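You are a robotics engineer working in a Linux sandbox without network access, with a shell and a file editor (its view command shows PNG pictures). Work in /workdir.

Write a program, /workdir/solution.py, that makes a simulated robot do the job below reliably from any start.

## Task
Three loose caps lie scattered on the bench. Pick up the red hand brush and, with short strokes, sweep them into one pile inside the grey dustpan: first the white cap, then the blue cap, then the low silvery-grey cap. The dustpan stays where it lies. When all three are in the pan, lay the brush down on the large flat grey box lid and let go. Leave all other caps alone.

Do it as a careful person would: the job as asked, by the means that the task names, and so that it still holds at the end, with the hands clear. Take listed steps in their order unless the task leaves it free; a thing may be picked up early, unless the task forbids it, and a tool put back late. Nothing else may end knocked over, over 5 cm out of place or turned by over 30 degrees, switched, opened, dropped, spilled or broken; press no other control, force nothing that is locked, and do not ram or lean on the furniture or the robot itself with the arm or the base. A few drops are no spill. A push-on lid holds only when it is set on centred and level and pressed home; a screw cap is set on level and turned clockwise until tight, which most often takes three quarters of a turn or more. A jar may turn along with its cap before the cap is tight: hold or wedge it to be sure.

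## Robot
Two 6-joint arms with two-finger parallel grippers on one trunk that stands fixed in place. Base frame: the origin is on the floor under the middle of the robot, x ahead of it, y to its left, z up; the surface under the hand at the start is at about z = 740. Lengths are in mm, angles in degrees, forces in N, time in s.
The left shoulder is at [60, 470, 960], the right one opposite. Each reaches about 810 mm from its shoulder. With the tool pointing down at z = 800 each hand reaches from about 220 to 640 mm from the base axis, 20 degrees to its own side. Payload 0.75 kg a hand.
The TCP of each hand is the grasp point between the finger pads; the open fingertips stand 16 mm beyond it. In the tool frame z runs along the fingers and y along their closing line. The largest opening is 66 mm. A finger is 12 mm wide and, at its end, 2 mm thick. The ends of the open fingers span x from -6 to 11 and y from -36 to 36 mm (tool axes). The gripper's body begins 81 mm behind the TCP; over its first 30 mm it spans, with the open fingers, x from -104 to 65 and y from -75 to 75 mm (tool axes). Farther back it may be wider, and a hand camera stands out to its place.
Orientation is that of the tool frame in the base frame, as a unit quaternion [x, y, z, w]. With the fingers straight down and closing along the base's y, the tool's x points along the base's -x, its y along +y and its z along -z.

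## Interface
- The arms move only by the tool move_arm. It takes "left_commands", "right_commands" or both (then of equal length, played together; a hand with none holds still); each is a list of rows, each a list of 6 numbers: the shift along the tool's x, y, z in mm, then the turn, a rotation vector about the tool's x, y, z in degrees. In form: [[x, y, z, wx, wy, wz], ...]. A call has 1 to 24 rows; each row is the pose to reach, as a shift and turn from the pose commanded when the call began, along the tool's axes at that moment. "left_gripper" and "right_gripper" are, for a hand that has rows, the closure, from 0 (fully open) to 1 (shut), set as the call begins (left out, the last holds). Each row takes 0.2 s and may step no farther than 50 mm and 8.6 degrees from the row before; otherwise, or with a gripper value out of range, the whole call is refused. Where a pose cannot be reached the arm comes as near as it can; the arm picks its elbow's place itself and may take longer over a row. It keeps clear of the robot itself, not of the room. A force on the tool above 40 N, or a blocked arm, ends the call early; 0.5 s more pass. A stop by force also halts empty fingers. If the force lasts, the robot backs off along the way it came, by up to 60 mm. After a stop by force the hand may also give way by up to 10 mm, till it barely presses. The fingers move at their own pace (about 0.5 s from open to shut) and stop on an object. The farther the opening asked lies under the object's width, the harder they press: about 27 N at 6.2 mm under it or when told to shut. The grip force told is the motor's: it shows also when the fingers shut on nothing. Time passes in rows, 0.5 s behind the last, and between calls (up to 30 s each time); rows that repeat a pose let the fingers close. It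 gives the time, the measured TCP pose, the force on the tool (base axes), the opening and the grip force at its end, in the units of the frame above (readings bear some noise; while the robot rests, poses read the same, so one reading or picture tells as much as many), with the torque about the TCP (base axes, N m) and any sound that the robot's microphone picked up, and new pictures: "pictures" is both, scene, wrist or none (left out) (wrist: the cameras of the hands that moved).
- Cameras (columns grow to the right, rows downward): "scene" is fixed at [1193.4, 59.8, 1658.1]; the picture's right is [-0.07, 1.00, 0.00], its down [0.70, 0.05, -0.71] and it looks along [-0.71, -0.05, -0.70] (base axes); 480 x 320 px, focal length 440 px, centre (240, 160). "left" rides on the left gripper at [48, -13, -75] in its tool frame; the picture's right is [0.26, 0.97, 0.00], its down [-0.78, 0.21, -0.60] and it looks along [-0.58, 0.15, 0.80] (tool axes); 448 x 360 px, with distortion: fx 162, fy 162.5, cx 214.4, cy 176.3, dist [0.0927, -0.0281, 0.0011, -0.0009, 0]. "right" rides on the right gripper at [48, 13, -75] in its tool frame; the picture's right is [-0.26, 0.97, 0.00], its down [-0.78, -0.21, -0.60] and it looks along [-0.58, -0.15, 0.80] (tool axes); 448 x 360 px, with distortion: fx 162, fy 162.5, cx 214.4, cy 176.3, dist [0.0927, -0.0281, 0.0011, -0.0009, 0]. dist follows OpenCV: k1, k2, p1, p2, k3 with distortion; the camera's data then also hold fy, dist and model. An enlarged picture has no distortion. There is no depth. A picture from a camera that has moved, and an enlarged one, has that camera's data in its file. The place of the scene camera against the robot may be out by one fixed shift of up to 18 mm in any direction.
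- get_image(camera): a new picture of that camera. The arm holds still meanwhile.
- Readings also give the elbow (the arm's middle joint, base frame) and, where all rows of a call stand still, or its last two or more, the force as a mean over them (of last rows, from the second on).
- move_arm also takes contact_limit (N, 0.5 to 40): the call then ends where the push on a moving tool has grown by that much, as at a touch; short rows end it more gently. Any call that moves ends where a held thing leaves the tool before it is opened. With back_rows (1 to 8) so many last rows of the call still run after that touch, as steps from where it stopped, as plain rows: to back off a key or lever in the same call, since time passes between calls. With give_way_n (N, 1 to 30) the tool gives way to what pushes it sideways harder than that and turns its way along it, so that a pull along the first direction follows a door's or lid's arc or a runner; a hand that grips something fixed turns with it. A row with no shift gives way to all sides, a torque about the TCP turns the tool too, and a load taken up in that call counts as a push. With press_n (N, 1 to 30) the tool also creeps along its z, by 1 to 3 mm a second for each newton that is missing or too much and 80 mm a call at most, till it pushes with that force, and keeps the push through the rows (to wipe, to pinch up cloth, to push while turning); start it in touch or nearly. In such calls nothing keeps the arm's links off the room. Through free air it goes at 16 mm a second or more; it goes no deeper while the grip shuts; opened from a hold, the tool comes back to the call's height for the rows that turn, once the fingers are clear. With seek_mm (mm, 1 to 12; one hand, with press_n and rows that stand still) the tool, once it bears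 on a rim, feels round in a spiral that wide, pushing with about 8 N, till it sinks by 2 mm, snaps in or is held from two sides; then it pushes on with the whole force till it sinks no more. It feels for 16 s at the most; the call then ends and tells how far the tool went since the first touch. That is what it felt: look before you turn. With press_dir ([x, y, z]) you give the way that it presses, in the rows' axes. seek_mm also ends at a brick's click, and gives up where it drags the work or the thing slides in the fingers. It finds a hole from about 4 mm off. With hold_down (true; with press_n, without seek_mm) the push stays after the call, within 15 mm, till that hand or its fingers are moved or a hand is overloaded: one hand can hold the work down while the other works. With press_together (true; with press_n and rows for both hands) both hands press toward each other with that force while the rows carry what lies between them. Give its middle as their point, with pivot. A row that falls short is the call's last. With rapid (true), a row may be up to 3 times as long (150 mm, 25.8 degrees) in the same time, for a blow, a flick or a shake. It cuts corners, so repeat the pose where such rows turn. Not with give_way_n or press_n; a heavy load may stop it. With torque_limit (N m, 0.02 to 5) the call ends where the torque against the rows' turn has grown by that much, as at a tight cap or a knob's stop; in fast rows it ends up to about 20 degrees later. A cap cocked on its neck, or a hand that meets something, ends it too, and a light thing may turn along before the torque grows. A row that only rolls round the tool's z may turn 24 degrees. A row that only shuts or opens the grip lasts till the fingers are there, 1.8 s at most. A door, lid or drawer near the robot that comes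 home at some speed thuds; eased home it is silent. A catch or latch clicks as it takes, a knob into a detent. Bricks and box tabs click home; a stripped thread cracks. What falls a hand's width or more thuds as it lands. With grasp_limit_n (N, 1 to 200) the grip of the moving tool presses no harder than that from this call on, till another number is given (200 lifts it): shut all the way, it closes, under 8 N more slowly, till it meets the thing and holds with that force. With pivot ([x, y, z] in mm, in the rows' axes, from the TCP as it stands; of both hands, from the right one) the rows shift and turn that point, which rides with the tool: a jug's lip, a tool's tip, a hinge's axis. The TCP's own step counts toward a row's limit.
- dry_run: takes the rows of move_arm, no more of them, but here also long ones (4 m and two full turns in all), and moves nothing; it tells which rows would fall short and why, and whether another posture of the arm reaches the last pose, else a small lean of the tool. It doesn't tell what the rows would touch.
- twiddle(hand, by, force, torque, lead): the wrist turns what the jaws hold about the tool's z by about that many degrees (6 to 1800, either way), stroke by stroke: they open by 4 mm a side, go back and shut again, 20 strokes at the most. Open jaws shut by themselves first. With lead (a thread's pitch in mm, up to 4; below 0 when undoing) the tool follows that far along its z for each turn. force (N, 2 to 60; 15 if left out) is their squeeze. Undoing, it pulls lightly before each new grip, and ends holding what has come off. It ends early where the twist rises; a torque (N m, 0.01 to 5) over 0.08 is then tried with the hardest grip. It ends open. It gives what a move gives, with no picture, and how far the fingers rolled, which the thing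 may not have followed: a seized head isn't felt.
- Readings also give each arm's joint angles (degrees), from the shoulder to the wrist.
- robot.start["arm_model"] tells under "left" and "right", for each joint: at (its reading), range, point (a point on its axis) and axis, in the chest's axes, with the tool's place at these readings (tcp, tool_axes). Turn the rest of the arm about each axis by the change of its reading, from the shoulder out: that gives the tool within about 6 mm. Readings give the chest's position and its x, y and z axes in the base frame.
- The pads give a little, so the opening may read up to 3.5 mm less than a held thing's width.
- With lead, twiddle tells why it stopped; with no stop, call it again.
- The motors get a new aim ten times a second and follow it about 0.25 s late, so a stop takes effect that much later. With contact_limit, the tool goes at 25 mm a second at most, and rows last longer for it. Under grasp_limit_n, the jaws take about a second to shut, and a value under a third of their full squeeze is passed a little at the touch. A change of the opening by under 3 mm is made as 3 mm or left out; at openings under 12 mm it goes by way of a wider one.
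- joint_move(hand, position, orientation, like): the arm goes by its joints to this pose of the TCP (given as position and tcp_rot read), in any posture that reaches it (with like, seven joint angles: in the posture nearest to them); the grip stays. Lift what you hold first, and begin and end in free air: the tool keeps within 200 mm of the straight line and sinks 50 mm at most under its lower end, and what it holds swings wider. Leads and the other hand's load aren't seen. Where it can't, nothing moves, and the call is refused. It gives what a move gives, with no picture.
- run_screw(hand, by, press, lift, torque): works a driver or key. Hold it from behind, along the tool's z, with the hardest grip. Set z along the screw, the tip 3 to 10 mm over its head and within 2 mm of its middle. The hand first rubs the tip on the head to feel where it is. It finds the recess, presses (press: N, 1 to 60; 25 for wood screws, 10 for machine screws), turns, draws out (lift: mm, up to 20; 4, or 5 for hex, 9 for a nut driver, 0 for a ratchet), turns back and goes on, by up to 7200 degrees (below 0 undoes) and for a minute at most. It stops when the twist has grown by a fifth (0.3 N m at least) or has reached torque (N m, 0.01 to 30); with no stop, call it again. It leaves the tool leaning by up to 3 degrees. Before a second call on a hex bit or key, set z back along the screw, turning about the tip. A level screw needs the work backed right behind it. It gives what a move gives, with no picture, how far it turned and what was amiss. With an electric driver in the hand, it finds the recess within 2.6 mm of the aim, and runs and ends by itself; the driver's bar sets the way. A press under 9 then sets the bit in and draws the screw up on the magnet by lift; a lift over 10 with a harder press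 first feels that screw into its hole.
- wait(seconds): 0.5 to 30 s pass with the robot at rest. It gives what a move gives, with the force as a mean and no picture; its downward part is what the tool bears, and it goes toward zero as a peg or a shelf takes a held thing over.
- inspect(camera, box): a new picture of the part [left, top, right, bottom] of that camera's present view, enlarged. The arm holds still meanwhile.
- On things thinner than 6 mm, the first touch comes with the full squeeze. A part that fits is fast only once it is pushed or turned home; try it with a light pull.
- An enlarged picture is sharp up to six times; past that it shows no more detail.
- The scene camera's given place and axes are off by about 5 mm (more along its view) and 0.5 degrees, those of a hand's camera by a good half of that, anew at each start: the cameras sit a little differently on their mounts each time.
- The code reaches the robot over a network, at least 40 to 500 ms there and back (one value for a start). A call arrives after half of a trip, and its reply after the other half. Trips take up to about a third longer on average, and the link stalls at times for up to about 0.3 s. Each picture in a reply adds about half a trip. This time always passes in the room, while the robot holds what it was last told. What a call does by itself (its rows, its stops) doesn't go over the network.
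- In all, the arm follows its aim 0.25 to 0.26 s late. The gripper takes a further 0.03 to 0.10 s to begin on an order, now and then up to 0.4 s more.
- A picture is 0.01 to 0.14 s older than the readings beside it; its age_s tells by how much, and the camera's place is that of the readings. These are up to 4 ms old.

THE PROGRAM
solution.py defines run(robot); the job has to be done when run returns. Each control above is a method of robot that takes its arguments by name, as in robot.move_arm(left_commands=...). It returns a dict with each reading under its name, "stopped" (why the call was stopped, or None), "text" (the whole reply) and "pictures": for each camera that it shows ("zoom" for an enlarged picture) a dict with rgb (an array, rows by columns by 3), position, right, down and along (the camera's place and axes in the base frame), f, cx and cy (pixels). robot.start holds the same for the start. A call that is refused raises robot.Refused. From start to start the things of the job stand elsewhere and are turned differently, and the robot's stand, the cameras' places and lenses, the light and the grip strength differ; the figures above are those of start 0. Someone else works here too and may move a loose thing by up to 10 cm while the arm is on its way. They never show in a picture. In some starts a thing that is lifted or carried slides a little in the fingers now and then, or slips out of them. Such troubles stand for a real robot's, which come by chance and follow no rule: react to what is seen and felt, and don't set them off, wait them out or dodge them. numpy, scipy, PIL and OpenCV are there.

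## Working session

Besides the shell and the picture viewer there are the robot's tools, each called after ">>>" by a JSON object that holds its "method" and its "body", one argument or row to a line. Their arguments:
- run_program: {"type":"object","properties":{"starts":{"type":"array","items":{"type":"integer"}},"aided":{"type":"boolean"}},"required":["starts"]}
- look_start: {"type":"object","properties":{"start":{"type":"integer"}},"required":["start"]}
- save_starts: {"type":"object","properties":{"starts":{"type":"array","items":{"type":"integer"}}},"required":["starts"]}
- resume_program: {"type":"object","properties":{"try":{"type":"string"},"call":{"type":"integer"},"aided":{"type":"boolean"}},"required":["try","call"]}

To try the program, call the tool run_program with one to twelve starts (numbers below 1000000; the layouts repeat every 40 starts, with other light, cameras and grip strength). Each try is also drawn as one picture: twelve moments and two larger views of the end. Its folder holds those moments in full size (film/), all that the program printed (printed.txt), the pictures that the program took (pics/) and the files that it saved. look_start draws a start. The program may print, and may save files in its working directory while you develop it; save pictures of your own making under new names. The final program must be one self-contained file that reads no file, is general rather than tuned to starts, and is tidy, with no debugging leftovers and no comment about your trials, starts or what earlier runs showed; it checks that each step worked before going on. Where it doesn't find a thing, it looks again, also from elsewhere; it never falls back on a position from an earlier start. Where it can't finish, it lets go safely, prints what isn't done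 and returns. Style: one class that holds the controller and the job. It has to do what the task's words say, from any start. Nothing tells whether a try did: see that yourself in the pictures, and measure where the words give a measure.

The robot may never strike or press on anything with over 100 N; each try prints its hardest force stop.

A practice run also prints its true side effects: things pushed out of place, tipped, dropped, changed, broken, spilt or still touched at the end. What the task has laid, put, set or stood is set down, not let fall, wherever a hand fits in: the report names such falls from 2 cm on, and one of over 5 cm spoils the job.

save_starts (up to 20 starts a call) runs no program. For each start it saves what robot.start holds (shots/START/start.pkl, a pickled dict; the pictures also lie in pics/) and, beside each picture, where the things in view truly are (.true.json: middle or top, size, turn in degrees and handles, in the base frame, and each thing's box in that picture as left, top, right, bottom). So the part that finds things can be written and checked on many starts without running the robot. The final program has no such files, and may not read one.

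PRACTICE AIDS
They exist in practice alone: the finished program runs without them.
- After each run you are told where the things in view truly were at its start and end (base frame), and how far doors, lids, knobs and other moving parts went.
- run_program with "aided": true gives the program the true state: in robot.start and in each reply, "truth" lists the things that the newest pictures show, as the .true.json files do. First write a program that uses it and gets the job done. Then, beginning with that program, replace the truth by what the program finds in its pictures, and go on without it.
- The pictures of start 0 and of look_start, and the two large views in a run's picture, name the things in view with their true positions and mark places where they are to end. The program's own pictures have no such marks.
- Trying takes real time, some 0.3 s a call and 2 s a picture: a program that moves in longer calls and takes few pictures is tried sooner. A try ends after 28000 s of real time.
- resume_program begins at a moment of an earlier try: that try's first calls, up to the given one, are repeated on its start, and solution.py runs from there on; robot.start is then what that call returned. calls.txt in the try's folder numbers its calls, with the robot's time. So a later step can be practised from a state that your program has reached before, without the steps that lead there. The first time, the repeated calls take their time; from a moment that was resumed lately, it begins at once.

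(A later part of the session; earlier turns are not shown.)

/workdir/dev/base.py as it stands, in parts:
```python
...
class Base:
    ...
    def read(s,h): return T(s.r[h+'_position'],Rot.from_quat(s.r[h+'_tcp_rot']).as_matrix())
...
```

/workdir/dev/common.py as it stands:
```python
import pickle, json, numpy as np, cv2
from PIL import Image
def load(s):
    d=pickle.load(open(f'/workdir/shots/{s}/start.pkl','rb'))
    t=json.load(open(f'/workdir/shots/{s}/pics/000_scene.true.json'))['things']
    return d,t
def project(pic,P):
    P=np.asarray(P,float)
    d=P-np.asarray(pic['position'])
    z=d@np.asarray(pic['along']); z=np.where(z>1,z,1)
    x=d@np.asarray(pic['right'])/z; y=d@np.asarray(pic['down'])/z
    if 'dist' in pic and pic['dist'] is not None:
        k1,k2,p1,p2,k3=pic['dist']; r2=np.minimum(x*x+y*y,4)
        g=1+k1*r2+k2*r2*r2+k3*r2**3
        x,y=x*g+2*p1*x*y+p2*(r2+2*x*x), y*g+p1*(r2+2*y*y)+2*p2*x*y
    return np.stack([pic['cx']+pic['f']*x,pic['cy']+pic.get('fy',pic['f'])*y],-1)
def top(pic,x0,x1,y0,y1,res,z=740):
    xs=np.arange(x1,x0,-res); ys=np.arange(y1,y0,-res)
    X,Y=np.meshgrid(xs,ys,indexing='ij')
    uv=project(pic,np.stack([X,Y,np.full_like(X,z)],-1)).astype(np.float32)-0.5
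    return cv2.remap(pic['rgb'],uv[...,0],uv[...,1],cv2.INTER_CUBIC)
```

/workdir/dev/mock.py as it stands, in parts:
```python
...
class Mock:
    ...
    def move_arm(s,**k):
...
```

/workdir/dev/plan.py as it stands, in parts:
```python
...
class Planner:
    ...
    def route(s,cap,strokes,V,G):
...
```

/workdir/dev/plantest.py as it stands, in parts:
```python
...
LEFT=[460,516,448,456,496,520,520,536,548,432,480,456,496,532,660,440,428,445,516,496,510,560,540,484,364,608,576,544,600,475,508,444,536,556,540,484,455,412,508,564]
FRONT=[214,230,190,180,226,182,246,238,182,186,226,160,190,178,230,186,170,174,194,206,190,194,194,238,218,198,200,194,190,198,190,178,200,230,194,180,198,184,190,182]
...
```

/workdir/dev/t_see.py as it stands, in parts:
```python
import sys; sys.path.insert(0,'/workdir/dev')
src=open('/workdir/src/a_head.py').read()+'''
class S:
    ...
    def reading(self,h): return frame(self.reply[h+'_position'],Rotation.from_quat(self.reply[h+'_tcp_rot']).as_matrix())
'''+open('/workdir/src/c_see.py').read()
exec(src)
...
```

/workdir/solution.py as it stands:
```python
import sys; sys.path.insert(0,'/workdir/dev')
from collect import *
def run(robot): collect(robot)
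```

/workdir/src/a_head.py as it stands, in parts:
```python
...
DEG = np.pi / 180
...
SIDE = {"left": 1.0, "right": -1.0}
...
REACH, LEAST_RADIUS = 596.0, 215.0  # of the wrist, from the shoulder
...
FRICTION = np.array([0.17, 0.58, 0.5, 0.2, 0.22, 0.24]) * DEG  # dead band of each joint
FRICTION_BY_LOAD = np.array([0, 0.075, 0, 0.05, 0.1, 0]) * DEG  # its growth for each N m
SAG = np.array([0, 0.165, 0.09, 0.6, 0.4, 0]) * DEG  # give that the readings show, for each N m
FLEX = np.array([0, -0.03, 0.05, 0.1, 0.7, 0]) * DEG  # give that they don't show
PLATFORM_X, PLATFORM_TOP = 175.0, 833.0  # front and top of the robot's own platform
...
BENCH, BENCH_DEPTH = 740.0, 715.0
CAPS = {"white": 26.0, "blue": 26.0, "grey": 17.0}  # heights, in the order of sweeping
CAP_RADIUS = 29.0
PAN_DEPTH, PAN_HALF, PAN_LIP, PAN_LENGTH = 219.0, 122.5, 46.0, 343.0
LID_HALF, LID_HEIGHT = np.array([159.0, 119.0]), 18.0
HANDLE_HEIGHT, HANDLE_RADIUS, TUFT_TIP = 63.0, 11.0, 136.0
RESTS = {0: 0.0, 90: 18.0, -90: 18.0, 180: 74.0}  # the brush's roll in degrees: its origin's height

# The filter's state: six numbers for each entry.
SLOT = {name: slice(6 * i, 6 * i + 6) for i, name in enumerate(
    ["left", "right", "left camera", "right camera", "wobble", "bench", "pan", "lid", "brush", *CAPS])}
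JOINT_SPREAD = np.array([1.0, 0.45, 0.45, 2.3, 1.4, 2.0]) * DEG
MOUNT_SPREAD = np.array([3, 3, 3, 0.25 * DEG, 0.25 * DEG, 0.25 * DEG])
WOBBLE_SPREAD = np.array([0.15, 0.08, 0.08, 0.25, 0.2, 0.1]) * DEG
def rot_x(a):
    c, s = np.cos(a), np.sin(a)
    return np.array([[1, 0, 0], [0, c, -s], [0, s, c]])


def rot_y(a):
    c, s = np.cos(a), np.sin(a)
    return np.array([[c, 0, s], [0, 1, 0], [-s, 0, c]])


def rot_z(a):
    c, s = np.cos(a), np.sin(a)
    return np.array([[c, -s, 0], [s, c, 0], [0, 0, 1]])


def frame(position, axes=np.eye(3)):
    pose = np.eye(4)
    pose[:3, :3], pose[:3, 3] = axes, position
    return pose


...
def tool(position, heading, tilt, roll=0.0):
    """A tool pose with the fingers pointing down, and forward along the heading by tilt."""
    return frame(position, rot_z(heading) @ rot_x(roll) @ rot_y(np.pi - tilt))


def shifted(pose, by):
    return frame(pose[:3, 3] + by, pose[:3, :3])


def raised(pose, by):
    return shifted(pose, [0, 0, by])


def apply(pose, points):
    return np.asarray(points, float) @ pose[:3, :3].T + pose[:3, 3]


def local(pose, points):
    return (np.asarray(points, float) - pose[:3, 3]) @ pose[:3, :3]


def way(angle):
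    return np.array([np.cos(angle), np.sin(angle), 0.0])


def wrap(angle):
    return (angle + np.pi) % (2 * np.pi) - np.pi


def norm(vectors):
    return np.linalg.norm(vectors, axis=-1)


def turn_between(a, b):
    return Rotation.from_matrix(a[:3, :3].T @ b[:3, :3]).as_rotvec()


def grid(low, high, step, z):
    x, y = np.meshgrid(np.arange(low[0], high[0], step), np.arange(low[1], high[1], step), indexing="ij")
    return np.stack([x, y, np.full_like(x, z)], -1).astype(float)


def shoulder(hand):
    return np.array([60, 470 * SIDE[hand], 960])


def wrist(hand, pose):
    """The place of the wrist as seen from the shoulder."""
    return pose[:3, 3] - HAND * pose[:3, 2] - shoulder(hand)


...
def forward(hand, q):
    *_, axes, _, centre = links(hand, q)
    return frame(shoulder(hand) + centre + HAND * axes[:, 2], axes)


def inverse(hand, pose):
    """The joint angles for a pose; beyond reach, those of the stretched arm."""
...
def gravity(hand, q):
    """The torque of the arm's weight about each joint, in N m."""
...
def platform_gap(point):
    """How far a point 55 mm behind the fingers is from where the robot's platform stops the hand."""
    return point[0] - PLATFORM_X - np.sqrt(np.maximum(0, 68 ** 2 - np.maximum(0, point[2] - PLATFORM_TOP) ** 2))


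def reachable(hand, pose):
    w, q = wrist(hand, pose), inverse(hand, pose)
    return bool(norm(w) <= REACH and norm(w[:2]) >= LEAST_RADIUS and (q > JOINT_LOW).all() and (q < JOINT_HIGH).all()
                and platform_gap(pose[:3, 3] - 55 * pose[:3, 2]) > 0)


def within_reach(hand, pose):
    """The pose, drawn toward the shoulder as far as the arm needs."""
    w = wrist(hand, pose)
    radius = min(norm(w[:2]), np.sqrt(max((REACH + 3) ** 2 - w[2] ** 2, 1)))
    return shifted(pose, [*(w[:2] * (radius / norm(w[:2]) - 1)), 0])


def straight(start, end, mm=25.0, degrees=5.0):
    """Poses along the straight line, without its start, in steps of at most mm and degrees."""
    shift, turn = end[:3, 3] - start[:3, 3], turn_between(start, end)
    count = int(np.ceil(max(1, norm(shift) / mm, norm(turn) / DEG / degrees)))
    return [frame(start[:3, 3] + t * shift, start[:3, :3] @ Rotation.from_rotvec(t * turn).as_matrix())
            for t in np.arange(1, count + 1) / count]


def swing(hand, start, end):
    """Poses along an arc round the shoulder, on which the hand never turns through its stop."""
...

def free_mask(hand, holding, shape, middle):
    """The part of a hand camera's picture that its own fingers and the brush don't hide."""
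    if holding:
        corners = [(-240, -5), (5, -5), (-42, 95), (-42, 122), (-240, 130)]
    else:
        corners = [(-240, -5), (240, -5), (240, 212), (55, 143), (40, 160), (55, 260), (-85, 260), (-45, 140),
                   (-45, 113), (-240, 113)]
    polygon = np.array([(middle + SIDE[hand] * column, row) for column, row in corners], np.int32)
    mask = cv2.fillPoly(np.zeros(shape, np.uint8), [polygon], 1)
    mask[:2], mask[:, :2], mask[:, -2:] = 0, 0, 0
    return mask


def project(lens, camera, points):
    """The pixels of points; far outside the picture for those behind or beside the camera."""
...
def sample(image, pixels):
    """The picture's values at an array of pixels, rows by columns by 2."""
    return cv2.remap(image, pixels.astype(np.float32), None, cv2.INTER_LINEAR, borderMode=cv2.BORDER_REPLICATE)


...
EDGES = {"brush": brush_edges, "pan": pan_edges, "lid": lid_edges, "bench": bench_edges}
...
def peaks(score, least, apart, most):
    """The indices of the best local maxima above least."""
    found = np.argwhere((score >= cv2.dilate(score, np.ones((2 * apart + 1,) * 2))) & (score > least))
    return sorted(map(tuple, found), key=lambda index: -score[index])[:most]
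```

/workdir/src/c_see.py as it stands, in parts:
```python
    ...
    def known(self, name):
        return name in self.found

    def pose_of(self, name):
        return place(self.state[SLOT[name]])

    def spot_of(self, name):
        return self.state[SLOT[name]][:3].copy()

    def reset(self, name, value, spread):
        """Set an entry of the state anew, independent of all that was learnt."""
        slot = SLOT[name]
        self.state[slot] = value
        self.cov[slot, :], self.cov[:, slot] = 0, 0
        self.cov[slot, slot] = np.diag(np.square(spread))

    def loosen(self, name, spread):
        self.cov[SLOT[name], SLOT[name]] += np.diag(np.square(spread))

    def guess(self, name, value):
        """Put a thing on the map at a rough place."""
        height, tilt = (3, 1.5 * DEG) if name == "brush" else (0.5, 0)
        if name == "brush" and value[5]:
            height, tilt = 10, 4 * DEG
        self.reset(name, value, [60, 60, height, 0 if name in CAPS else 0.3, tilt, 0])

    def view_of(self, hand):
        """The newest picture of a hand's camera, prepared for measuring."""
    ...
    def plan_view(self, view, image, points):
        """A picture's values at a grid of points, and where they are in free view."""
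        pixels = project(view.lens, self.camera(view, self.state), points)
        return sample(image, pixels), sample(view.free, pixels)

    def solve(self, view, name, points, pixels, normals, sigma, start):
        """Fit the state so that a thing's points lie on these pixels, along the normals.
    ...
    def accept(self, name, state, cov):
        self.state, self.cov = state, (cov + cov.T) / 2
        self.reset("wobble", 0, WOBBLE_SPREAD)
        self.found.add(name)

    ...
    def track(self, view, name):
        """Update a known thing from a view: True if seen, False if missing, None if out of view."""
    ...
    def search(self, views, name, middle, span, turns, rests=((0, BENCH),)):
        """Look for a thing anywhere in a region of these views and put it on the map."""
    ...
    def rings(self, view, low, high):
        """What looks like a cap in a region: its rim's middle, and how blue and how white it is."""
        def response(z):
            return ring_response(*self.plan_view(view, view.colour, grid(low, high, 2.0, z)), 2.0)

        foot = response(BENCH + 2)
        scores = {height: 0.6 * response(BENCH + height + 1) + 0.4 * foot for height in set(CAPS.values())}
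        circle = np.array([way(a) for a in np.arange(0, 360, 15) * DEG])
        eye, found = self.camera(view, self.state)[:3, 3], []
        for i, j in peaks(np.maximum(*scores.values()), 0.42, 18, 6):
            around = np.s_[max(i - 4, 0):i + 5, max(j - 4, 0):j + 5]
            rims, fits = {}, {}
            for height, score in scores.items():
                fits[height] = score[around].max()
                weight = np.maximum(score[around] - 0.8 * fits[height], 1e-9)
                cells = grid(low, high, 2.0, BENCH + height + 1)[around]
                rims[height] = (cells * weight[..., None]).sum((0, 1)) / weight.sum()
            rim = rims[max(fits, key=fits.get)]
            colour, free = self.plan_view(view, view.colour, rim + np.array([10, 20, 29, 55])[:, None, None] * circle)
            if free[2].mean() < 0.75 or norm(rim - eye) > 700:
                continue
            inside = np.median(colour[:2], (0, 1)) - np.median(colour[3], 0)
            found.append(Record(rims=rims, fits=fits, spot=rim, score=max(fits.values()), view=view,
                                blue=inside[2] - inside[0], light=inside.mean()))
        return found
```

```bash
cd /workdir/src; python3 - <<'E'
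s=open('a_head.py').read()
s=s.replace('''# The filter's state''','''# The work.
TRANSIT = 848.0  # the lowest point of a travelling hand or brush stays above this
GRIP_ALONG, GRIP_HEIGHT, GRIP_TILT = -44.0, 57.0, 40 * DEG  # the handle's end then rests under the camera
SINK = 4 * DEG  # the brush's tip is commanded this much too low; it floats on the bench
RUN_UP, LONGEST = 20.0, 120.0  # of a stroke
LIP_GAP, FLICK_FROM, FLICK_TO = 15.0, -50.0, 16.0  # measured from where the cap meets the lip
OVER_LIP = -22.0  # a cap whose middle is deeper than this has mounted the lip
# Ways to hold the brush to a cap: side of the cap, place along the brush, pitch, roll.
HOLDS = np.array([(side, along, pitch * DEG, roll * DEG) for side in (1, -1) for roll in (0, 14, -14, 28, -28)
                  for along, pitch in ((25, 3), (60, 3), (92, 3), (116, 3), (116, 14), (120, 25))])
CELL, LEVELS = 2.5, np.array([0, 18, 26, 34, 42, 50, 58, 66])  # of the map of free room
CORNER, CELLS = np.array([-200.0, -1000.0]), (600, 840)

# The filter's state''')
s=s.replace("MOUNT_SPREAD = np.array([3, 3, 3,","MOUNT_SPREAD = np.array([2.2, 2.2, 3.5,")
s=s.replace('''def free_mask(''','''def handle_grip(roll=0.0):
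    """The tool's pose in the brush's frame when it holds the handle, rolled about it."""
    axis = frame([0, 0, HANDLE_HEIGHT], rot_x(roll))
    return axis @ tool([GRIP_ALONG, 0, GRIP_HEIGHT - HANDLE_HEIGHT], 0, GRIP_TILT)


def body_points(grip, opening):
    """Upright discs (x, y, lowest z, radius), in the brush's frame, that cover the brush and the hand."""
    brush = [(x, 0, z, r) for x in (-8, 20, 48, 75, 100, 124) for z, r in ((0, 16), (50, 19))]
    brush += [(x, 0, 52, 12) for x in (-45, -75, -105, -132)]
    hand = [(0, opening / 2 + 8, 16, 8), (58, 25, -72, 14), (30, 72, -81, 10)]
    return np.array(brush + [(*apply(grip, (x, side * y, z)), r) for x, y, z, r in hand for side in (1, -1)])


def brush_at_cap(direction, hold, height):
    """The brush's pose as it pushes a cap of this height that lies on the bench at x = y = 0."""
    side, along, pitch, roll = hold
    heading = direction - side * np.pi / 2
    behind = CAP_RADIUS + 12 + height * np.tan(max(0, -roll))
    tip = (TUFT_TIP - along) * way(heading) - behind * way(direction) + [0, 0, BENCH + 12 * abs(np.sin(roll))]
    return frame(tip, rot_z(heading) @ rot_x(side * roll) @ rot_y(pitch)) @ frame([-TUFT_TIP, 0, 0])


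def cell_offsets(vectors):
    return np.rint(vectors[..., :2] / CELL).astype(int) @ [CELLS[1], 1]


def cells_at(points):
    return cell_offsets(np.clip(points[..., :2] - CORNER, 0, CELL * (np.array(CELLS) - 1)))


def level_at(z):
    """The index of the map of free room that holds for a point at this height, with a margin."""
    return np.maximum(np.searchsorted(LEVELS, z - BENCH - 5, "right") - 1, 0)


def crowding(room):
    """The price of passing something this close."""
    return np.where(room < 2, np.inf, 2.5 * (np.maximum(0, 26 - room) / 18) ** 2)


def free_mask(''')
open('a_head.py','w').write(s)
E
cat > b_move.py <<'E'


class Sweeper:
    """The controller and the job. InterruptedError ends a step that went wrong, RuntimeError the job."""

    def __init__(self, robot):
        self.robot, self.reply = robot, robot.start
        self.state = np.zeros(6 * len(SLOT))
        self.cov = np.zeros((len(self.state),) * 2)
        self.found, self.lens = set(), {}
        self.sent, self.bias = {}, {}  # the pose last commanded, and what each joint has fallen short of it
        for hand in SIDE:
            self.reset(hand, 0, JOINT_SPREAD)
            self.reset(hand + " camera", 0, MOUNT_SPREAD)
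            q = inverse(hand, self.reading(hand))
            self.sent[hand], self.bias[hand] = forward(hand, q - SAG * gravity(hand, q)), np.zeros(6)
        self.reset("wobble", 0, WOBBLE_SPREAD)
        self.holder, self.grip = None, None  # the hand with the brush, and its pose in the brush's frame
        self.tip_row, self.slide = 0.0, 0.0  # where the picture showed the brush's tip, and how far it slid since
        self.pan_age, self.route = 0, None
        self.swept, self.laid = [], False

    # ---------------------------------------------------------------- moving

    def reading(self, hand):
        return frame(self.reply[hand + "_position"], Rotation.from_quat(self.reply[hand + "_tcp_rot"]).as_matrix())

    def opening(self, hand):
        return self.reply[hand + "_gripper_width"]

    def pose(self, hand):
        """Where the tool truly is."""
        q = inverse(hand, self.reading(hand))
        return forward(hand, q + self.state[SLOT[hand]] + FLEX * gravity(hand, q))

    def play(self, paths, pictures=False, **options):
        """Command these poses, one to a row."""
        count = max(map(len, paths.values()))
        paths = {hand: path + path[-1:] * (count - len(path)) for hand, path in paths.items()}
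        for first in range(0, count, 24):
            call = dict(options)
            for hand, path in paths.items():
                start, part = self.sent[hand], path[first:first + 24]
                call[hand + "_commands"] = [[*local(start, pose[:3, 3]).tolist(),
                                             *(turn_between(start, pose) / DEG).tolist()] for pose in part]
            if pictures and first + 24 >= count:
                call["pictures"] = "wrist"
            self.reply = self.robot.move_arm(**call)
            stopped = self.reply["stopped"]
            for hand, path in paths.items():
                self.sent[hand] = self.reading(hand) if stopped else path[first:first + 24][-1]
            if self.holder and self.opening(self.holder) < 8:
                self.note_fall()
                raise InterruptedError("the brush left the hand")
            if stopped:
                raise InterruptedError(stopped)

    def move(self, paths, touching=False, **options):
        """Take the tools through these true poses, leading each joint by its sag and friction."""
        mm, degrees = (149, 25) if options.get("rapid") else (49, 8.5)
        rows, ends = {}, {}
        for hand, path in paths.items():
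            q, bias = inverse(hand, self.reading(hand)), self.bias[hand]
            load = gravity(hand, q)
            band = FRICTION + FRICTION_BY_LOAD * abs(load)
            pull = np.clip((inverse(hand, self.sent[hand]) + SAG * load + bias - q) / band, -1, 1)
            rows[hand] = [self.sent[hand]]
            for pose in path:
                aim = inverse(hand, pose)
                load = gravity(hand, aim)
                aim -= self.state[SLOT[hand]] + FLEX * load
                pull = np.clip(pull + (aim - q) / (0.08 * DEG), -1, 1)
                if len(rows[hand]) == 1:
                    tensed = forward(hand, q - SAG * gravity(hand, q) - bias + 0.9 * pull * band)
                    rows[hand] += straight(rows[hand][-1], tensed, mm, degrees)
                led = aim - SAG * load - bias + pull * (FRICTION + FRICTION_BY_LOAD * abs(load))
                rows[hand] += straight(rows[hand][-1], forward(hand, led), mm, degrees)
                q = aim
            ends[hand] = q, abs(pull) > 0.99
        self.play({hand: poses[1:] for hand, poses in rows.items()}, **options)
        for hand, (aim, sliding) in ends.items():
            miss = inverse(hand, self.reading(hand)) - aim
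            if not touching and abs(miss).max() < 2.5 * DEG:
                self.bias[hand] = np.clip(self.bias[hand] + 0.5 * sliding * np.clip(miss, -0.01, 0.01), -0.02, 0.02)

    def set_grip(self, hand, opening):
        self.play({hand: [self.sent[hand]] * 3}, **{hand + "_gripper": float(1 - opening / 66)})

    def aloft(self, hand, pose):
        """The pose, raised so far that hand and brush pass over everything on the bench."""
        points = np.array([(0, 36, 16), (0, -36, 16), (65, 0, -70), (30, 75, -81), (30, -75, -81)], float)
        if self.holder == hand:
            points = np.vstack([points, local(self.grip, body_points(self.grip, 0)[:, :3])])
        return within_reach(hand, raised(pose, max(0, TRANSIT - apply(pose, points)[:, 2].min())))

    def descent(self, hand, pose):
        """Poses from high over a pose down to it, the last steps short."""
        top = self.aloft(hand, pose)[2, 3] - pose[2, 3]
        return [within_reach(hand, raised(pose, z)) for z in (130, 100, 70, 44, 24, 10) if z < top] + [pose]

    def flight(self, hand, target):
        """Poses that lead straight up, and then over to high above the target."""
        start = self.pose(hand)
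        top = self.aloft(hand, start)
        lift = straight(start, top, 36) + [top] if top[2, 3] > start[2, 3] + 15 else []
        return lift + [self.aloft(hand, pose) for pose in swing(hand, top, self.aloft(hand, target))]

    def fly(self, hand, target, **options):
        """Fly to high above the target, once the other hand is out of the way."""
        self.rest("left" if hand == "right" else "right")
        self.move({hand: self.flight(hand, target)}, **options)

    def rest(self, hand):
        target = tool([330, 540 * SIDE[hand], 1100], 20 * DEG * SIDE[hand], 0)
        if norm(self.pose(hand)[:3, 3] - target[:3, 3]) > 60:
            self.move({hand: self.flight(hand, target)})
E
cat > d_look.py <<'E'

    def see_cap(self, name, ring):
        """Update a cap from a ring that was taken for it."""
        view, height = ring.view, CAPS[name] + 1
        rim = ring.rims[CAPS[name]]
        value = np.array([*rim[:2], BENCH, 0, 0, 0])
        if not self.known(name) or norm(rim[:2] - self.spot_of(name)[:2]) > 9:
            self.guess(name, value)
        start = self.state.copy()
        start[SLOT[name]] = value
        pixel = ring.pixels[CAPS[name]]
        state, cov, _, _ = self.solve(view, name, np.array([(0, 0, height)] * 2), pixel, np.eye(2), 1.2, start)
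        self.accept(name, state, cov)

    def track_caps(self, view, middle, span):
        """Update the caps that a view shows round a place, and give their names."""
        rings = self.rings(view, middle[:2] - span, middle[:2] + span)

        def merit(name, ring):
            if ring is None:
                return 0.0
            if (ring.blue > 0.35) != (name == "blue"):
                return -np.inf
            spread = 8 + min(12, np.sqrt(self.cov[SLOT[name], SLOT[name]][0, 0]))
            looks = {"white": 8 * min(0, ring.light - 0.05), "grey": -4 * max(0, ring.light - 0.1), "blue": 2}[name]
            return 16 * (ring.score - 0.36) + looks - np.log1p((norm((ring.spot - self.spot_of(name))[:2]) / spread) ** 2)

        best = max(permutations(rings + [None] * len(CAPS), len(CAPS)), key=lambda pick: sum(map(merit, CAPS, pick)))
        seen = [(name, ring) for name, ring in zip(CAPS, best) if ring]
        for name, ring in seen:
            self.see_cap(name, ring)
        return [name for name, _ in seen]

    def search_caps(self, views):
        """Find the caps anywhere in these views and tell them apart by their colour."""
        groups = []
        rings = [ring for view in views for ring in self.rings(view, np.array([150, -350]), np.array([820, 560]))]
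        for ring in sorted(rings, key=lambda ring: -ring.score):
            near = [group for group in groups if norm((group[0].spot - ring.spot)[:2]) < 32]
            if near:
                near[0].append(ring)
            elif ring.score > 0.52:
                groups.append([ring])
        groups.sort(key=lambda group: -sum(ring.score - 0.4 for ring in group))
        blue = [group for group in groups if group[0].blue > 0.35]
        pale = [group for group in groups if group[0].blue <= 0.35][:2]
        pale.sort(key=lambda group: -min(ring.light for ring in group))
        if not blue or len(pale) < 2:
            return False
        white, grey = (min(ring.light for ring in group) for group in pale)
        if white < grey + 0.08:
            return False
        for name, group in zip(CAPS, (pale[0], blue[0], pale[1])):
            for ring in group:
                self.see_cap(name, ring)
        return True

    # ---------------------------------------------------------------- looking

    def search_brush(self, views, middle, span, z=BENCH):
        rests = [(roll * DEG, z + height) for roll, height in RESTS.items()]
        return self.search(views, "brush", middle, span, np.arange(0, 360, 4) * DEG, rests)

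    def survey(self):
        """Find everything, from more and more places till all is found."""
        rounds = [
            [((380, 330, 1120), 0, 12, (340, -300, 1120), 0, -5), ((500, 330, 1090), 0, 25, (440, -330, 1100), 0, 15),
             ((470, 110, 1040), 0, 20, (380, -380, 1080), 70, 5), ((340, 170, 1090), 0, -5, (380, -330, 1080), -40, 0),
             ((400, 260, 1060), -75, 12, (330, -540, 1100), -20, 0)],
            [((420, 420, 1090), 60, 10, (400, -200, 1050), 40, 10), ((380, 150, 1050), -30, 5, (330, -420, 1150), 0, 0),
             ((560, 300, 1050), -60, 20, (520, -380, 1050), 50, 20), ((330, 450, 1150), 0, 0, (330, -540, 1100), 0, 25)]]
        views = []
        for stations in rounds:
            for station in stations:
                targets = {hand: tool(at, heading * DEG, tilt * DEG)
                           for hand, (at, heading, tilt) in zip(SIDE, (station[:3], station[3:]))}
                self.move({hand: self.flight(hand, target) for hand, target in targets.items()}, pictures=True)
                views += [self.view_of(hand) for hand in SIDE]
            left, right = views[0::2], views[1::2]
            if not self.known("pan"):
                self.search(left[-5:], "pan", (520, 300), (300, 320), np.arange(0, 360, 4) * DEG)
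            if not self.known("bench"):
                self.search(left, "bench", (210, 500), (80, 220), np.arange(-3, 4) * 2 * DEG)
            if not self.known("lid"):
                self.search(right, "lid", (560, -300), (220, 300), np.arange(0, 180, 3) * DEG)
                for view, name in product(views, ("lid", "bench")):
                    if self.known(name) and (view.hand == "left") == (name == "lid"):
                        self.track(view, name)
            if not self.known("brush"):
                self.search_brush(right, (360, -280), (240, 340))
            if self.known("bench") and not self.known("white"):
                self.search_caps(views)
            missing = [name for name in (*EDGES, *CAPS) if not self.known(name)]
            if not missing:
                return
        raise RuntimeError("not found: " + ", ".join(missing))

    def viewpoint(self, hand, wanted, welcome, tried):
        """A pose from which the hand's camera sees the wanted points, and if it can the welcome ones."""
        holding, lens, land = self.holder == hand, self.lens[hand], self.terrain(CAPS)
        if holding:
            tilts, heights, aims = (40, 26), (0, 60), ((-0.62, -0.66), (-0.85, -0.58), (-0.5, -0.5), (-0.9, -0.8))
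        else:
            tilts, heights, aims = (0, 18, 36), (110, 190), ((0.1, -0.55), (0.5, -0.5), (-0.2, -0.7), (0.05, -0.3))
        points, middle = np.vstack([wanted, welcome]), wanted.mean(0)
        now, options = inverse(hand, self.pose(hand)), []
        for heading, tilt, height in product(np.arange(0, 360, 15) * DEG, tilts, heights):
            upright = tool(shoulder(hand) * [1, 1, 0] + [250, 0, 0], heading, tilt * DEG)
            upright = raised(upright, self.aloft(hand, upright)[2, 3] + height)
            for x, y in aims:
                camera = upright @ lens.mount
                ray = camera[:3, :3] @ [x * SIDE[hand], y, 1]
                pose = shifted(upright, middle - camera[:3, 3] - ray * (middle[2] - camera[2, 3]) / ray[2])
                if not reachable(hand, pose) or (holding and norm(apply(pose, local(self.grip, (142, 0, 57)))
                                                                  - shoulder(hand)) > 850):
                    continue
                camera = pose @ lens.mount
                eye = camera[:3, 3]
                seen = sample(lens.free[holding], project(lens, camera, points)[None])[0] > 0
                sight = points + (eye - points) * (np.linspace(3, 50, 30)[:, None, None] / (eye[2] - points[:, 2:]))
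                seen &= (land.height[cells_at(sight)] < sight[..., 2] - BENCH).all(0)
                score = 10 * seen[:len(wanted)].mean() + 2.5 * seen[len(wanted):].sum() / max(len(welcome), 1)
                score -= 0.8 * abs(inverse(hand, pose) - now).max() + norm(eye - middle) / 250
                options.append((score - sum(4 * np.exp(-(norm(eye - other) / 110) ** 2) for other in tried), pose))
        return max(options, key=lambda option: option[0])[1] if options else None

    def look(self, hand, wanted, welcome=np.zeros((0, 3)), tried=None):
        """Take a picture of some points, and update the pan, the lid and the bench from it."""
        pose = self.viewpoint(hand, wanted, welcome, tried or [])
        if pose is None:
            return None
        self.fly(hand, pose, pictures=True)
        view = self.view_of(hand)
        if tried is not None:
            tried.append((pose @ view.lens.mount)[:3, 3])
        self.loosen(hand, WOBBLE_SPREAD / 2)
        self.loosen("pan", [1.5, 1.5, 0, 0.3 * DEG, 0, 0])
        view.seen = {name: self.track(view, name) for name in ("pan", "bench", "lid")}
        self.pan_age = {True: 0, None: self.pan_age + 1, False: np.inf}[view.seen["pan"]]
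        if self.holder == hand == "left":
            self.slide = (self.tip_row - self.brush_tip(view)) / 2
        return view

    @staticmethod
    def brush_tip(view):
        """The last row in which the held brush shows between the fingers; it falls as the brush slides."""
        middle = int(view.lens.centre[0])
        rows = (view.red[150:260, middle - 40:middle + 40] > 0.5).sum(1) >= 3
        return 150.0 + np.argmin(np.append(rows, False))

    def lip_points(self):
        return apply(self.pose_of("pan"), list(product((0, PAN_LIP), np.linspace(-118, 118, 7), [8])))

    def find_pan(self, hand):
        views, tried = [], []
        for _ in range(4):
            view = self.look(hand, self.lip_points(), tried=tried)
            if view is None:
                break
            views.append(view)
            if view.seen["pan"]:
                return
        if not views or not self.search(views, "pan", self.spot_of("pan")[:2], (160, 160), np.arange(0, 360, 4) * DEG):
            raise RuntimeError("the dustpan isn't to be seen")
        self.pan_age = 0

    def find_cap(self, name):
        """Look at a cap: where it should be, then round that place, then all over the bench."""
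        last, tried = self.spot_of(name), []
        spots = [last, last] + [last + 100 * way(a * DEG) for a in range(0, 360, 72)]
        spots += sorted(grid((270, -150), (760, 560), 160, BENCH).reshape(-1, 3), key=lambda spot: norm(spot - last))
        ring = np.array([r * way(a * DEG) + [0, 0, z] for r, z in ((29, 10), (48, 26)) for a in range(0, 360, 45)])
        for spot in spots:
            near = norm(spot - self.spot_of("pan")) < 260
            view = self.look("left", spot + ring, self.lip_points()[:None if near else 0], tried)
            if view is not None and name in self.track_caps(view, spot, 170):
                return
        raise RuntimeError(f"the {name} cap isn't to be seen")

    def brush_points(self):
        return apply(self.pose_of("brush"), list(product(np.linspace(-160, 160, 9), (-30, 30), [HANDLE_HEIGHT])))

    def find_brush(self):
        """Look at the brush with the nearer hand, and find out how it lies."""
        last, tried = self.spot_of("brush"), []
        for shift in [np.zeros(3)] * 2 + [170 * way(a * DEG) for a in range(0, 360, 60)]:
            hand = "left" if (last + shift)[1] > -30 else "right"
            view = self.look(hand, self.brush_points() + shift, tried=tried)
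            if view is not None and self.search_brush([view], (last + shift)[:2], (170, 170)):
                return
        self.found.discard("brush")
        self.survey()

    def check_brush(self, hand):
        """Whether the hand sees the brush from close by where the map has it; the map is refined."""
        before = self.state[SLOT["brush"]].copy()
        self.loosen("brush", [4, 4, 1, 1 * DEG, 0, 0])
        view = self.look(hand, self.brush_points())
        return bool(view is not None and self.track(view, "brush") and norm(self.spot_of("brush") - before[:3]) < 25)
E
cat > e_plan.py <<'E'

    # ---------------------------------------------------------------- planning

    def terrain(self, without=()):
        """The heights of the things on the bench, cell by cell, and the room round them at each level."""
        height = np.zeros(CELLS, np.uint8)

        def paint(image, pose, x0, x1, y0, y1, value):
            corners = apply(pose, [(x0, y0, 0), (x1, y0, 0), (x1, y1, 0), (x0, y1, 0)])[:, :2]
            cv2.fillConvexPoly(image, np.rint((corners - CORNER)[:, ::-1] / CELL * 16).astype(np.int32), value, shift=4)

        pan, caps = self.pose_of("pan"), np.zeros(CELLS, np.uint8)
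        paint(height, self.pose_of("lid"), -LID_HALF[0], LID_HALF[0], -LID_HALF[1], LID_HALF[1], int(LID_HEIGHT))
        for depth, side in product(range(0, 170, 7), (1, -1)):
            paint(height, pan, depth, PAN_DEPTH, 119.5 * side, 121.5 * side, int(8 + 0.27 * depth))
        paint(height, pan, PAN_DEPTH - 3, PAN_DEPTH, -PAN_HALF, PAN_HALF, 51)
        paint(height, pan, PAN_DEPTH, PAN_LENGTH, -12, 12, 64)
        for name in CAPS.keys() - set(without):
            middle = np.rint((self.spot_of(name)[:2] - CORNER)[::-1] / CELL).astype(int).tolist()
            for image in [height] + [caps] * (name in self.swept):
                cv2.circle(image, middle, int(CAP_RADIUS / CELL), 26 if image is height else 1, -1)

        def room(blocked):
            return CELL * (cv2.distanceTransform(np.uint8(~blocked), cv2.DIST_L2, 5).ravel() - 0.5)

        floor = np.zeros(CELLS, np.uint8)
        paint(floor, pan, 0, PAN_DEPTH, -PAN_HALF, PAN_HALF, 1)
        return Record(height=height.ravel(), room=np.array([room(height > level) for level in LEVELS]),
                      outside=room((height > 0) | (floor > 0)), inside=room((height > 0) & (caps == 0)))

    def edge_room(self, points):
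        """How far points lie within the bench's edges."""
        at = local(self.pose_of("bench"), points)
        return np.minimum(np.minimum(at[..., 0], BENCH_DEPTH - at[..., 0]), -at[..., 1])

    def brush_room(self, land, spots, direction, height):
        """For each hold and each place of the cap: how much room the brush has; negative out of reach."""
        grip, cells = handle_grip(), cells_at(spots)
        body = body_points(grip, 22)
        x, y = spots[:, :2].T.astype(np.float32)
        far = self.spot_of("bench")[0] + BENCH_DEPTH + 20
        rooms = []
        for hold in HOLDS:
            brush = brush_at_cap(direction, hold, height)
            points, pose = apply(brush, body[:, :3]), brush @ grip
            levels, high = level_at(points[:, 2]), points[:, 2] > BENCH + 25
            room = np.minimum(x + np.float32((points[:, 0] - body[:, 3])[high].min() - PLATFORM_X),
                              np.float32(far - points[:, 0].max()) - x)
            for level, offset, radius in zip(levels.tolist(), cell_offsets(points).tolist(), body[:, 3].tolist()):
                if level < len(LEVELS) - 1:
                    np.minimum(room, land.room[level].take(cells + offset, mode="clip") - radius, out=room)
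            (wx, wy, wz), (zx, zy, zz) = wrist("left", pose).tolist(), pose[:3, 2].tolist()
            radius = np.maximum(np.hypot(x + wx, y + wy), 1)
            ex, ey = (x + wx) / radius, (y + wy) / radius
            slant = np.minimum(np.hypot(radius, wz) / 604, 1)
            droop = np.arccos(slant) - np.arctan2(wz, radius)
            bend = -(ex * zx + ey * zy) * np.sin(droop) - zz * np.cos(droop)
            room = np.minimum(room, 2 * np.minimum(float(np.sqrt(REACH ** 2 - wz ** 2)) - radius,
                                                   x + float(platform_gap(pose[:3, 3] - 55 * pose[:3, 2]))))
            easy = (bend > 0.22) & (radius > LEAST_RADIUS + 5) & (ex * float(brush[0, 0]) + ey * float(brush[1, 0]) > -0.85)
            rooms.append(np.where(easy, room, -1))
        return np.array(rooms)

    def cap_room(self, land, spots, turn):
        """How much room a cap has at these places when it moves at this angle to the way into the pan."""
        deep = local(self.pose_of("pan"), spots)[..., 0] > PAN_LIP + 20
        room = np.where(deep | (abs(turn) < 50 * DEG), land.inside[cells_at(spots)], land.outside[cells_at(spots)])
        room = np.minimum(room - CAP_RADIUS, self.edge_room(spots) - 8)
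        for name in self.swept:
            room = np.where(norm(spots - self.spot_of(name)) < 2 * CAP_RADIUS - 14, -1, room)
        return room

    @staticmethod
    def price(brush_room, cap_room, start, end, turn):
        """The price of strokes from start to end (in the pan's frame), for each hold."""
        _, along, pitch, roll = HOLDS.T[..., None]
        length = norm(end - start)
        mouth = (abs(end[:, 1]) < PAN_HALF) & (end[:, 0] < PAN_DEPTH) & (abs(turn) < 50 * DEG)
        mounts = mouth & (start[:, 0] < OVER_LIP) & (end[:, 0] > -38)
        mounting = np.where(end[:, 0] < -12, np.inf, 1 + (start[:, 0] < -55) + 6 * turn ** 2)
        awkward = 0.9 * roll ** 2 + 0.15 * (along < 50) + 0.35 * (along > 100) + 1.2 * (pitch - 3 * DEG)
        return (np.float32(awkward) + crowding(brush_room) + np.float32(14 * roll ** 2 + 1.5 * (along < 50)) * mounts
                + np.float32(1 + length / 200 + 0.4 * (length / 140) ** 2 + crowding(cap_room) + np.where(mounts, mounting, 0)))

    def pile_price(self, spots):
        """The price of leaving the next cap at these places: low where it adds well to the pile."""
        depth, side, _ = np.moveaxis(local(self.pose_of("pan"), spots), -1, 0)
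        inside = (depth > PAN_LIP + CAP_RADIUS) & (depth < PAN_DEPTH - CAP_RADIUS) & (abs(side) < PAN_HALF - CAP_RADIUS)
        if not self.swept:
            return np.where(inside, (depth - 145) ** 2 / 350 + side ** 2 / 700, np.inf)
        apart = np.array([np.maximum(0, norm(spots - self.spot_of(name)) - 2 * CAP_RADIUS) for name in self.swept])
        price = apart.min(0) ** 2 / 90 + apart.max(0) ** 2 / 300 + np.maximum(0, 90 - depth) ** 2 / 120
        if len(self.swept) == 1:
            price += np.maximum(0, 125 - depth) ** 2 / 900
        return np.where(inside, price, np.inf)

    def chart(self, name, land):
        """The price of the cheapest way to the pile from every place, on a 10 mm grid in the pan's frame."""
        pan = self.pose_of("pan")
        nodes = grid((-950, -950), (951, 951), 10, 0)
        world = apply(pan, nodes) * [1, 1, 0] + [0, 0, BENCH]
        used = (self.cap_room(land, world, 0) > 0) & (world[..., 1] > -300) & (norm(world - shoulder("left")) < 960)
        rows, columns = np.nonzero(used)
        number = np.full(used.shape, len(rows))
        number[used] = np.arange(len(rows))
        nodes, spots, costs, targets = nodes[used], world[used], [], []
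        steps = [(a, b) for a, b in product(range(-4, 5), repeat=2) if sorted((abs(a), abs(b))) in
                 ([0, 1], [1, 4], [1, 2], [1, 1])]
        for a, b in steps:
            turn, step = np.arctan2(b, a), 10 * np.array([a, b, 0])
            direction = self.state[SLOT["pan"]][3] + turn
            brush = np.pad(self.brush_room(land, spots, direction, CAPS[name]), ((0, 0), (0, 1)))
            cap = np.append(self.cap_room(land, spots, turn), 0)
            run = np.minimum(brush[:, :-1], self.brush_room(land, spots - RUN_UP * way(direction), direction, CAPS[name]))
            path = np.inf
            for count in range(1, int((LONGEST + 5) / norm(step)) + 1):
                target = number[np.clip(rows + count * a, 0, 190), np.clip(columns + count * b, 0, 190)]
                run, path = np.minimum(run, brush[:, target]), np.minimum(path, cap[target])
                if count * norm(step) > 19:
                    costs.append(self.price(run, path, nodes, nodes + count * step, turn).min(0))
                    targets.append(target)
        costs, targets = np.array(costs), np.array(targets)
        values = np.full(used.shape, 1e3, np.float32)
        values[used] = np.minimum(self.pile_price(spots), 1e3)
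        for _ in range(60):
            risky = values + 0.1 * np.minimum(cv2.dilate(values, np.ones((3, 3))) - values, 20)
            better = np.minimum(values[used], (costs + np.append(risky[used], np.inf)[targets]).min(0))
            if (values[used] - better).max() < 1e-3:
                break
            values[used] = better
        return Record(name=name, values=risky, pan=pan, things=self.landmarks(name))

    def landmarks(self, name):
        others = [self.spot_of(other) for other in (*CAPS, "lid") if other != name]
        return np.vstack([others, apply(self.pose_of("pan"), [(0, 120, 0), (0, -120, 0), (PAN_LENGTH, 0, 0)])])

    def next_stroke(self, name):
        """The best next stroke for a cap, or None if it is best left where it is."""
        land, cap, pan = self.terrain([name]), self.spot_of(name), self.pose_of("pan")
        if not self.route or self.route.name != name or norm(self.route.things - self.landmarks(name)).max() > 10:
            self.route = self.chart(name, land)
        lengths = np.arange(0, LONGEST + 1, 5)
        start, options = np.repeat(local(pan, cap)[None], len(lengths), 0), []
        for turn in np.arange(-23, 25) * 7.5 * DEG:
            direction = self.state[SLOT["pan"]][3] + turn
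            ends = cap + lengths[:, None] * way(direction)
            gap = (-CAP_RADIUS - start[0, 0]) / max(np.cos(turn), 0.1)
            flicks = abs(turn) < 50 * DEG and start[0, 0] < OVER_LIP and gap < LIP_GAP + 10 and abs(start[0, 1]) < PAN_HALF
            run_ups = np.array([max(RUN_UP, -FLICK_FROM - gap), RUN_UP]) if flicks else np.array([RUN_UP] * 2)
            room = self.brush_room(land, np.vstack([cap - run_ups[:, None] * way(direction), ends]), direction, CAPS[name])
            run = np.minimum.accumulate(room[:, 1:], 1)[:, 1:]
            path = self.cap_room(land, ends, turn)
            path = np.minimum.accumulate(np.where((lengths < 20) & (path > path[0] - 0.5), np.maximum(path, 12), path))
            at = local(self.route.pan, ends)[:, 1::-1] / 10 + 95
            after = np.minimum(self.value_at(at), self.pile_price(ends))
            price = self.price(run, path, start, local(pan, ends), turn) + after + 1.5 * flicks * (room[:, :1] < 8)
            price[:, lengths < 15] = np.inf
            for h, k in zip(*np.unravel_index(np.argsort(price, None)[:4], price.shape)):
                options.append(Record(price=price[h, k], direction=direction, hold=HOLDS[h], length=lengths[k], gap=gap,
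                                      run_up=run_ups[int(room[h, 0] < 8)], mounts=start[0, 0] < OVER_LIP
                                      and abs(turn) < 50 * DEG and gap < lengths[k] and self.in_pan(ends[k], OVER_LIP)))
        stay = self.pile_price(cap)
        for stroke in sorted(options, key=lambda option: option.price):
            if stroke.price >= min(stay - 0.5, 500):
                break
            if all(reachable("left", self.stroke_pose(name, stroke, at)) for at in (-stroke.run_up, stroke.length)):
                return stroke
        if np.isinf(stay):
            raise RuntimeError(f"the brush can't take the {name} cap to the pan's mouth")
        return None

    def value_at(self, at):
        """The chart's price at these grid places; a dead end next door counts as dear, not as endless."""
        corners = np.floor(at).astype(int)[:, None] + np.array(list(product((0, 1), repeat=2)))
        values = self.route.values[corners[..., 1].clip(0, 190), corners[..., 0].clip(0, 190)]
        weights = np.prod(1 - abs(at[:, None] - corners), -1)
        return (np.minimum(values, values.min(1, keepdims=True) + 25) * weights).sum(1)

    def in_pan(self, spot, least):
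        depth, side, _ = local(self.pose_of("pan"), spot)
        return bool(least < depth < PAN_DEPTH and abs(side) < PAN_HALF)

    def free_spot(self, grips, near):
        """A pose in which the brush stands clear on the bench and each hand can hold it by its grip."""
        land, options = self.terrain(), []
        spots = grid((260, -260), (700, 560), 20, BENCH).reshape(-1, 3)
        body = np.vstack([body_points(grip, 66) for grip in grips.values()])
        for heading in np.arange(0, 360, 15) * DEG:
            points = spots[:, None] + body[:, :3] @ rot_z(heading).T
            levels = level_at(points[0, :, 2])
            room = np.where(levels == 0, land.outside[cells_at(points)], land.room[levels, cells_at(points)])
            room = (np.minimum(room, points[..., 0] - PLATFORM_X) - body[:, 3]).min(1)
            room = np.minimum(room, self.edge_room(points[:, levels == 0]).min(1) - 20)
            price = 2 * crowding(room - 10) + np.maximum(0, 70 - room) / 30
            price += norm(spots - near[:3, 3]) / 250 + abs(wrap(heading - np.arctan2(near[1, 0], near[0, 0]))) / 2
            options += [(p, frame(spot, rot_z(heading))) for p, spot in zip(price, spots) if np.isfinite(p)]
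        for _, pose in sorted(options, key=lambda option: option[0]):
            if all(reachable(hand, shifted(pose @ grip, 12 * way(a * DEG)))
                   for hand, grip in grips.items() for a in range(0, 360, 90)):
                return pose
        return None
E
cat > f_job.py <<'E'

    # ---------------------------------------------------------------- handling the brush

    def note_fall(self):
        """The brush is no longer in the hand; the map keeps only a rough idea of where it went."""
        self.note_brush(self.pose(self.holder) @ np.linalg.inv(self.grip), BENCH)
        self.found.discard("brush")

    def note_brush(self, pose, z):
        self.guess("brush", [*pose[:2, 3], z, np.arctan2(pose[1, 0], pose[0, 0]), 0, 0])
        self.holder = None

    def take(self, hand, grip, width):
        """Pick the brush up by this grip, in which it is about this wide."""
        if self.opening(hand) < 60:
            self.set_grip(hand, 66)
        if not self.check_brush(hand):
            self.found.discard("brush")
            raise InterruptedError("the brush isn't where it was")
        brush = self.pose_of("brush")
        target = frame([*brush[:2, 3], BENCH if brush[2, 3] < BENCH + 9 else brush[2, 3]],
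                       rot_z(self.state[SLOT["brush"]][3])) @ grip
        self.found.discard("brush")
        self.fly(hand, target)
        self.move({hand: self.descent(hand, target)})
        self.set_grip(hand, 0)
        if abs(self.opening(hand) - width) > 7:
            self.set_grip(hand, 66)
            raise InterruptedError("the grip missed the brush")
        self.holder, self.grip = hand, grip
        self.move({hand: self.flight(hand, target)}, pictures=True)
        self.loosen(hand, 2 * WOBBLE_SPREAD)
        self.tip_row, self.slide = self.brush_tip(self.view_of(hand)), 0.0

    def put(self, pose):
        """Stand the brush on its bristles in this pose, and let go."""
        hand, target = self.holder, raised(pose @ self.grip, np.clip(self.slide, 0, 10) - 2)
        self.fly(hand, target)
        self.move({hand: self.descent(hand, target)}, touching=True)
        self.note_brush(pose, pose[2, 3])
        self.set_grip(hand, self.opening(hand) + 8)
        self.set_grip(hand, 66)
        self.move({hand: self.flight(hand, target)})
        self.found.add("brush")

    def head_grips(self):
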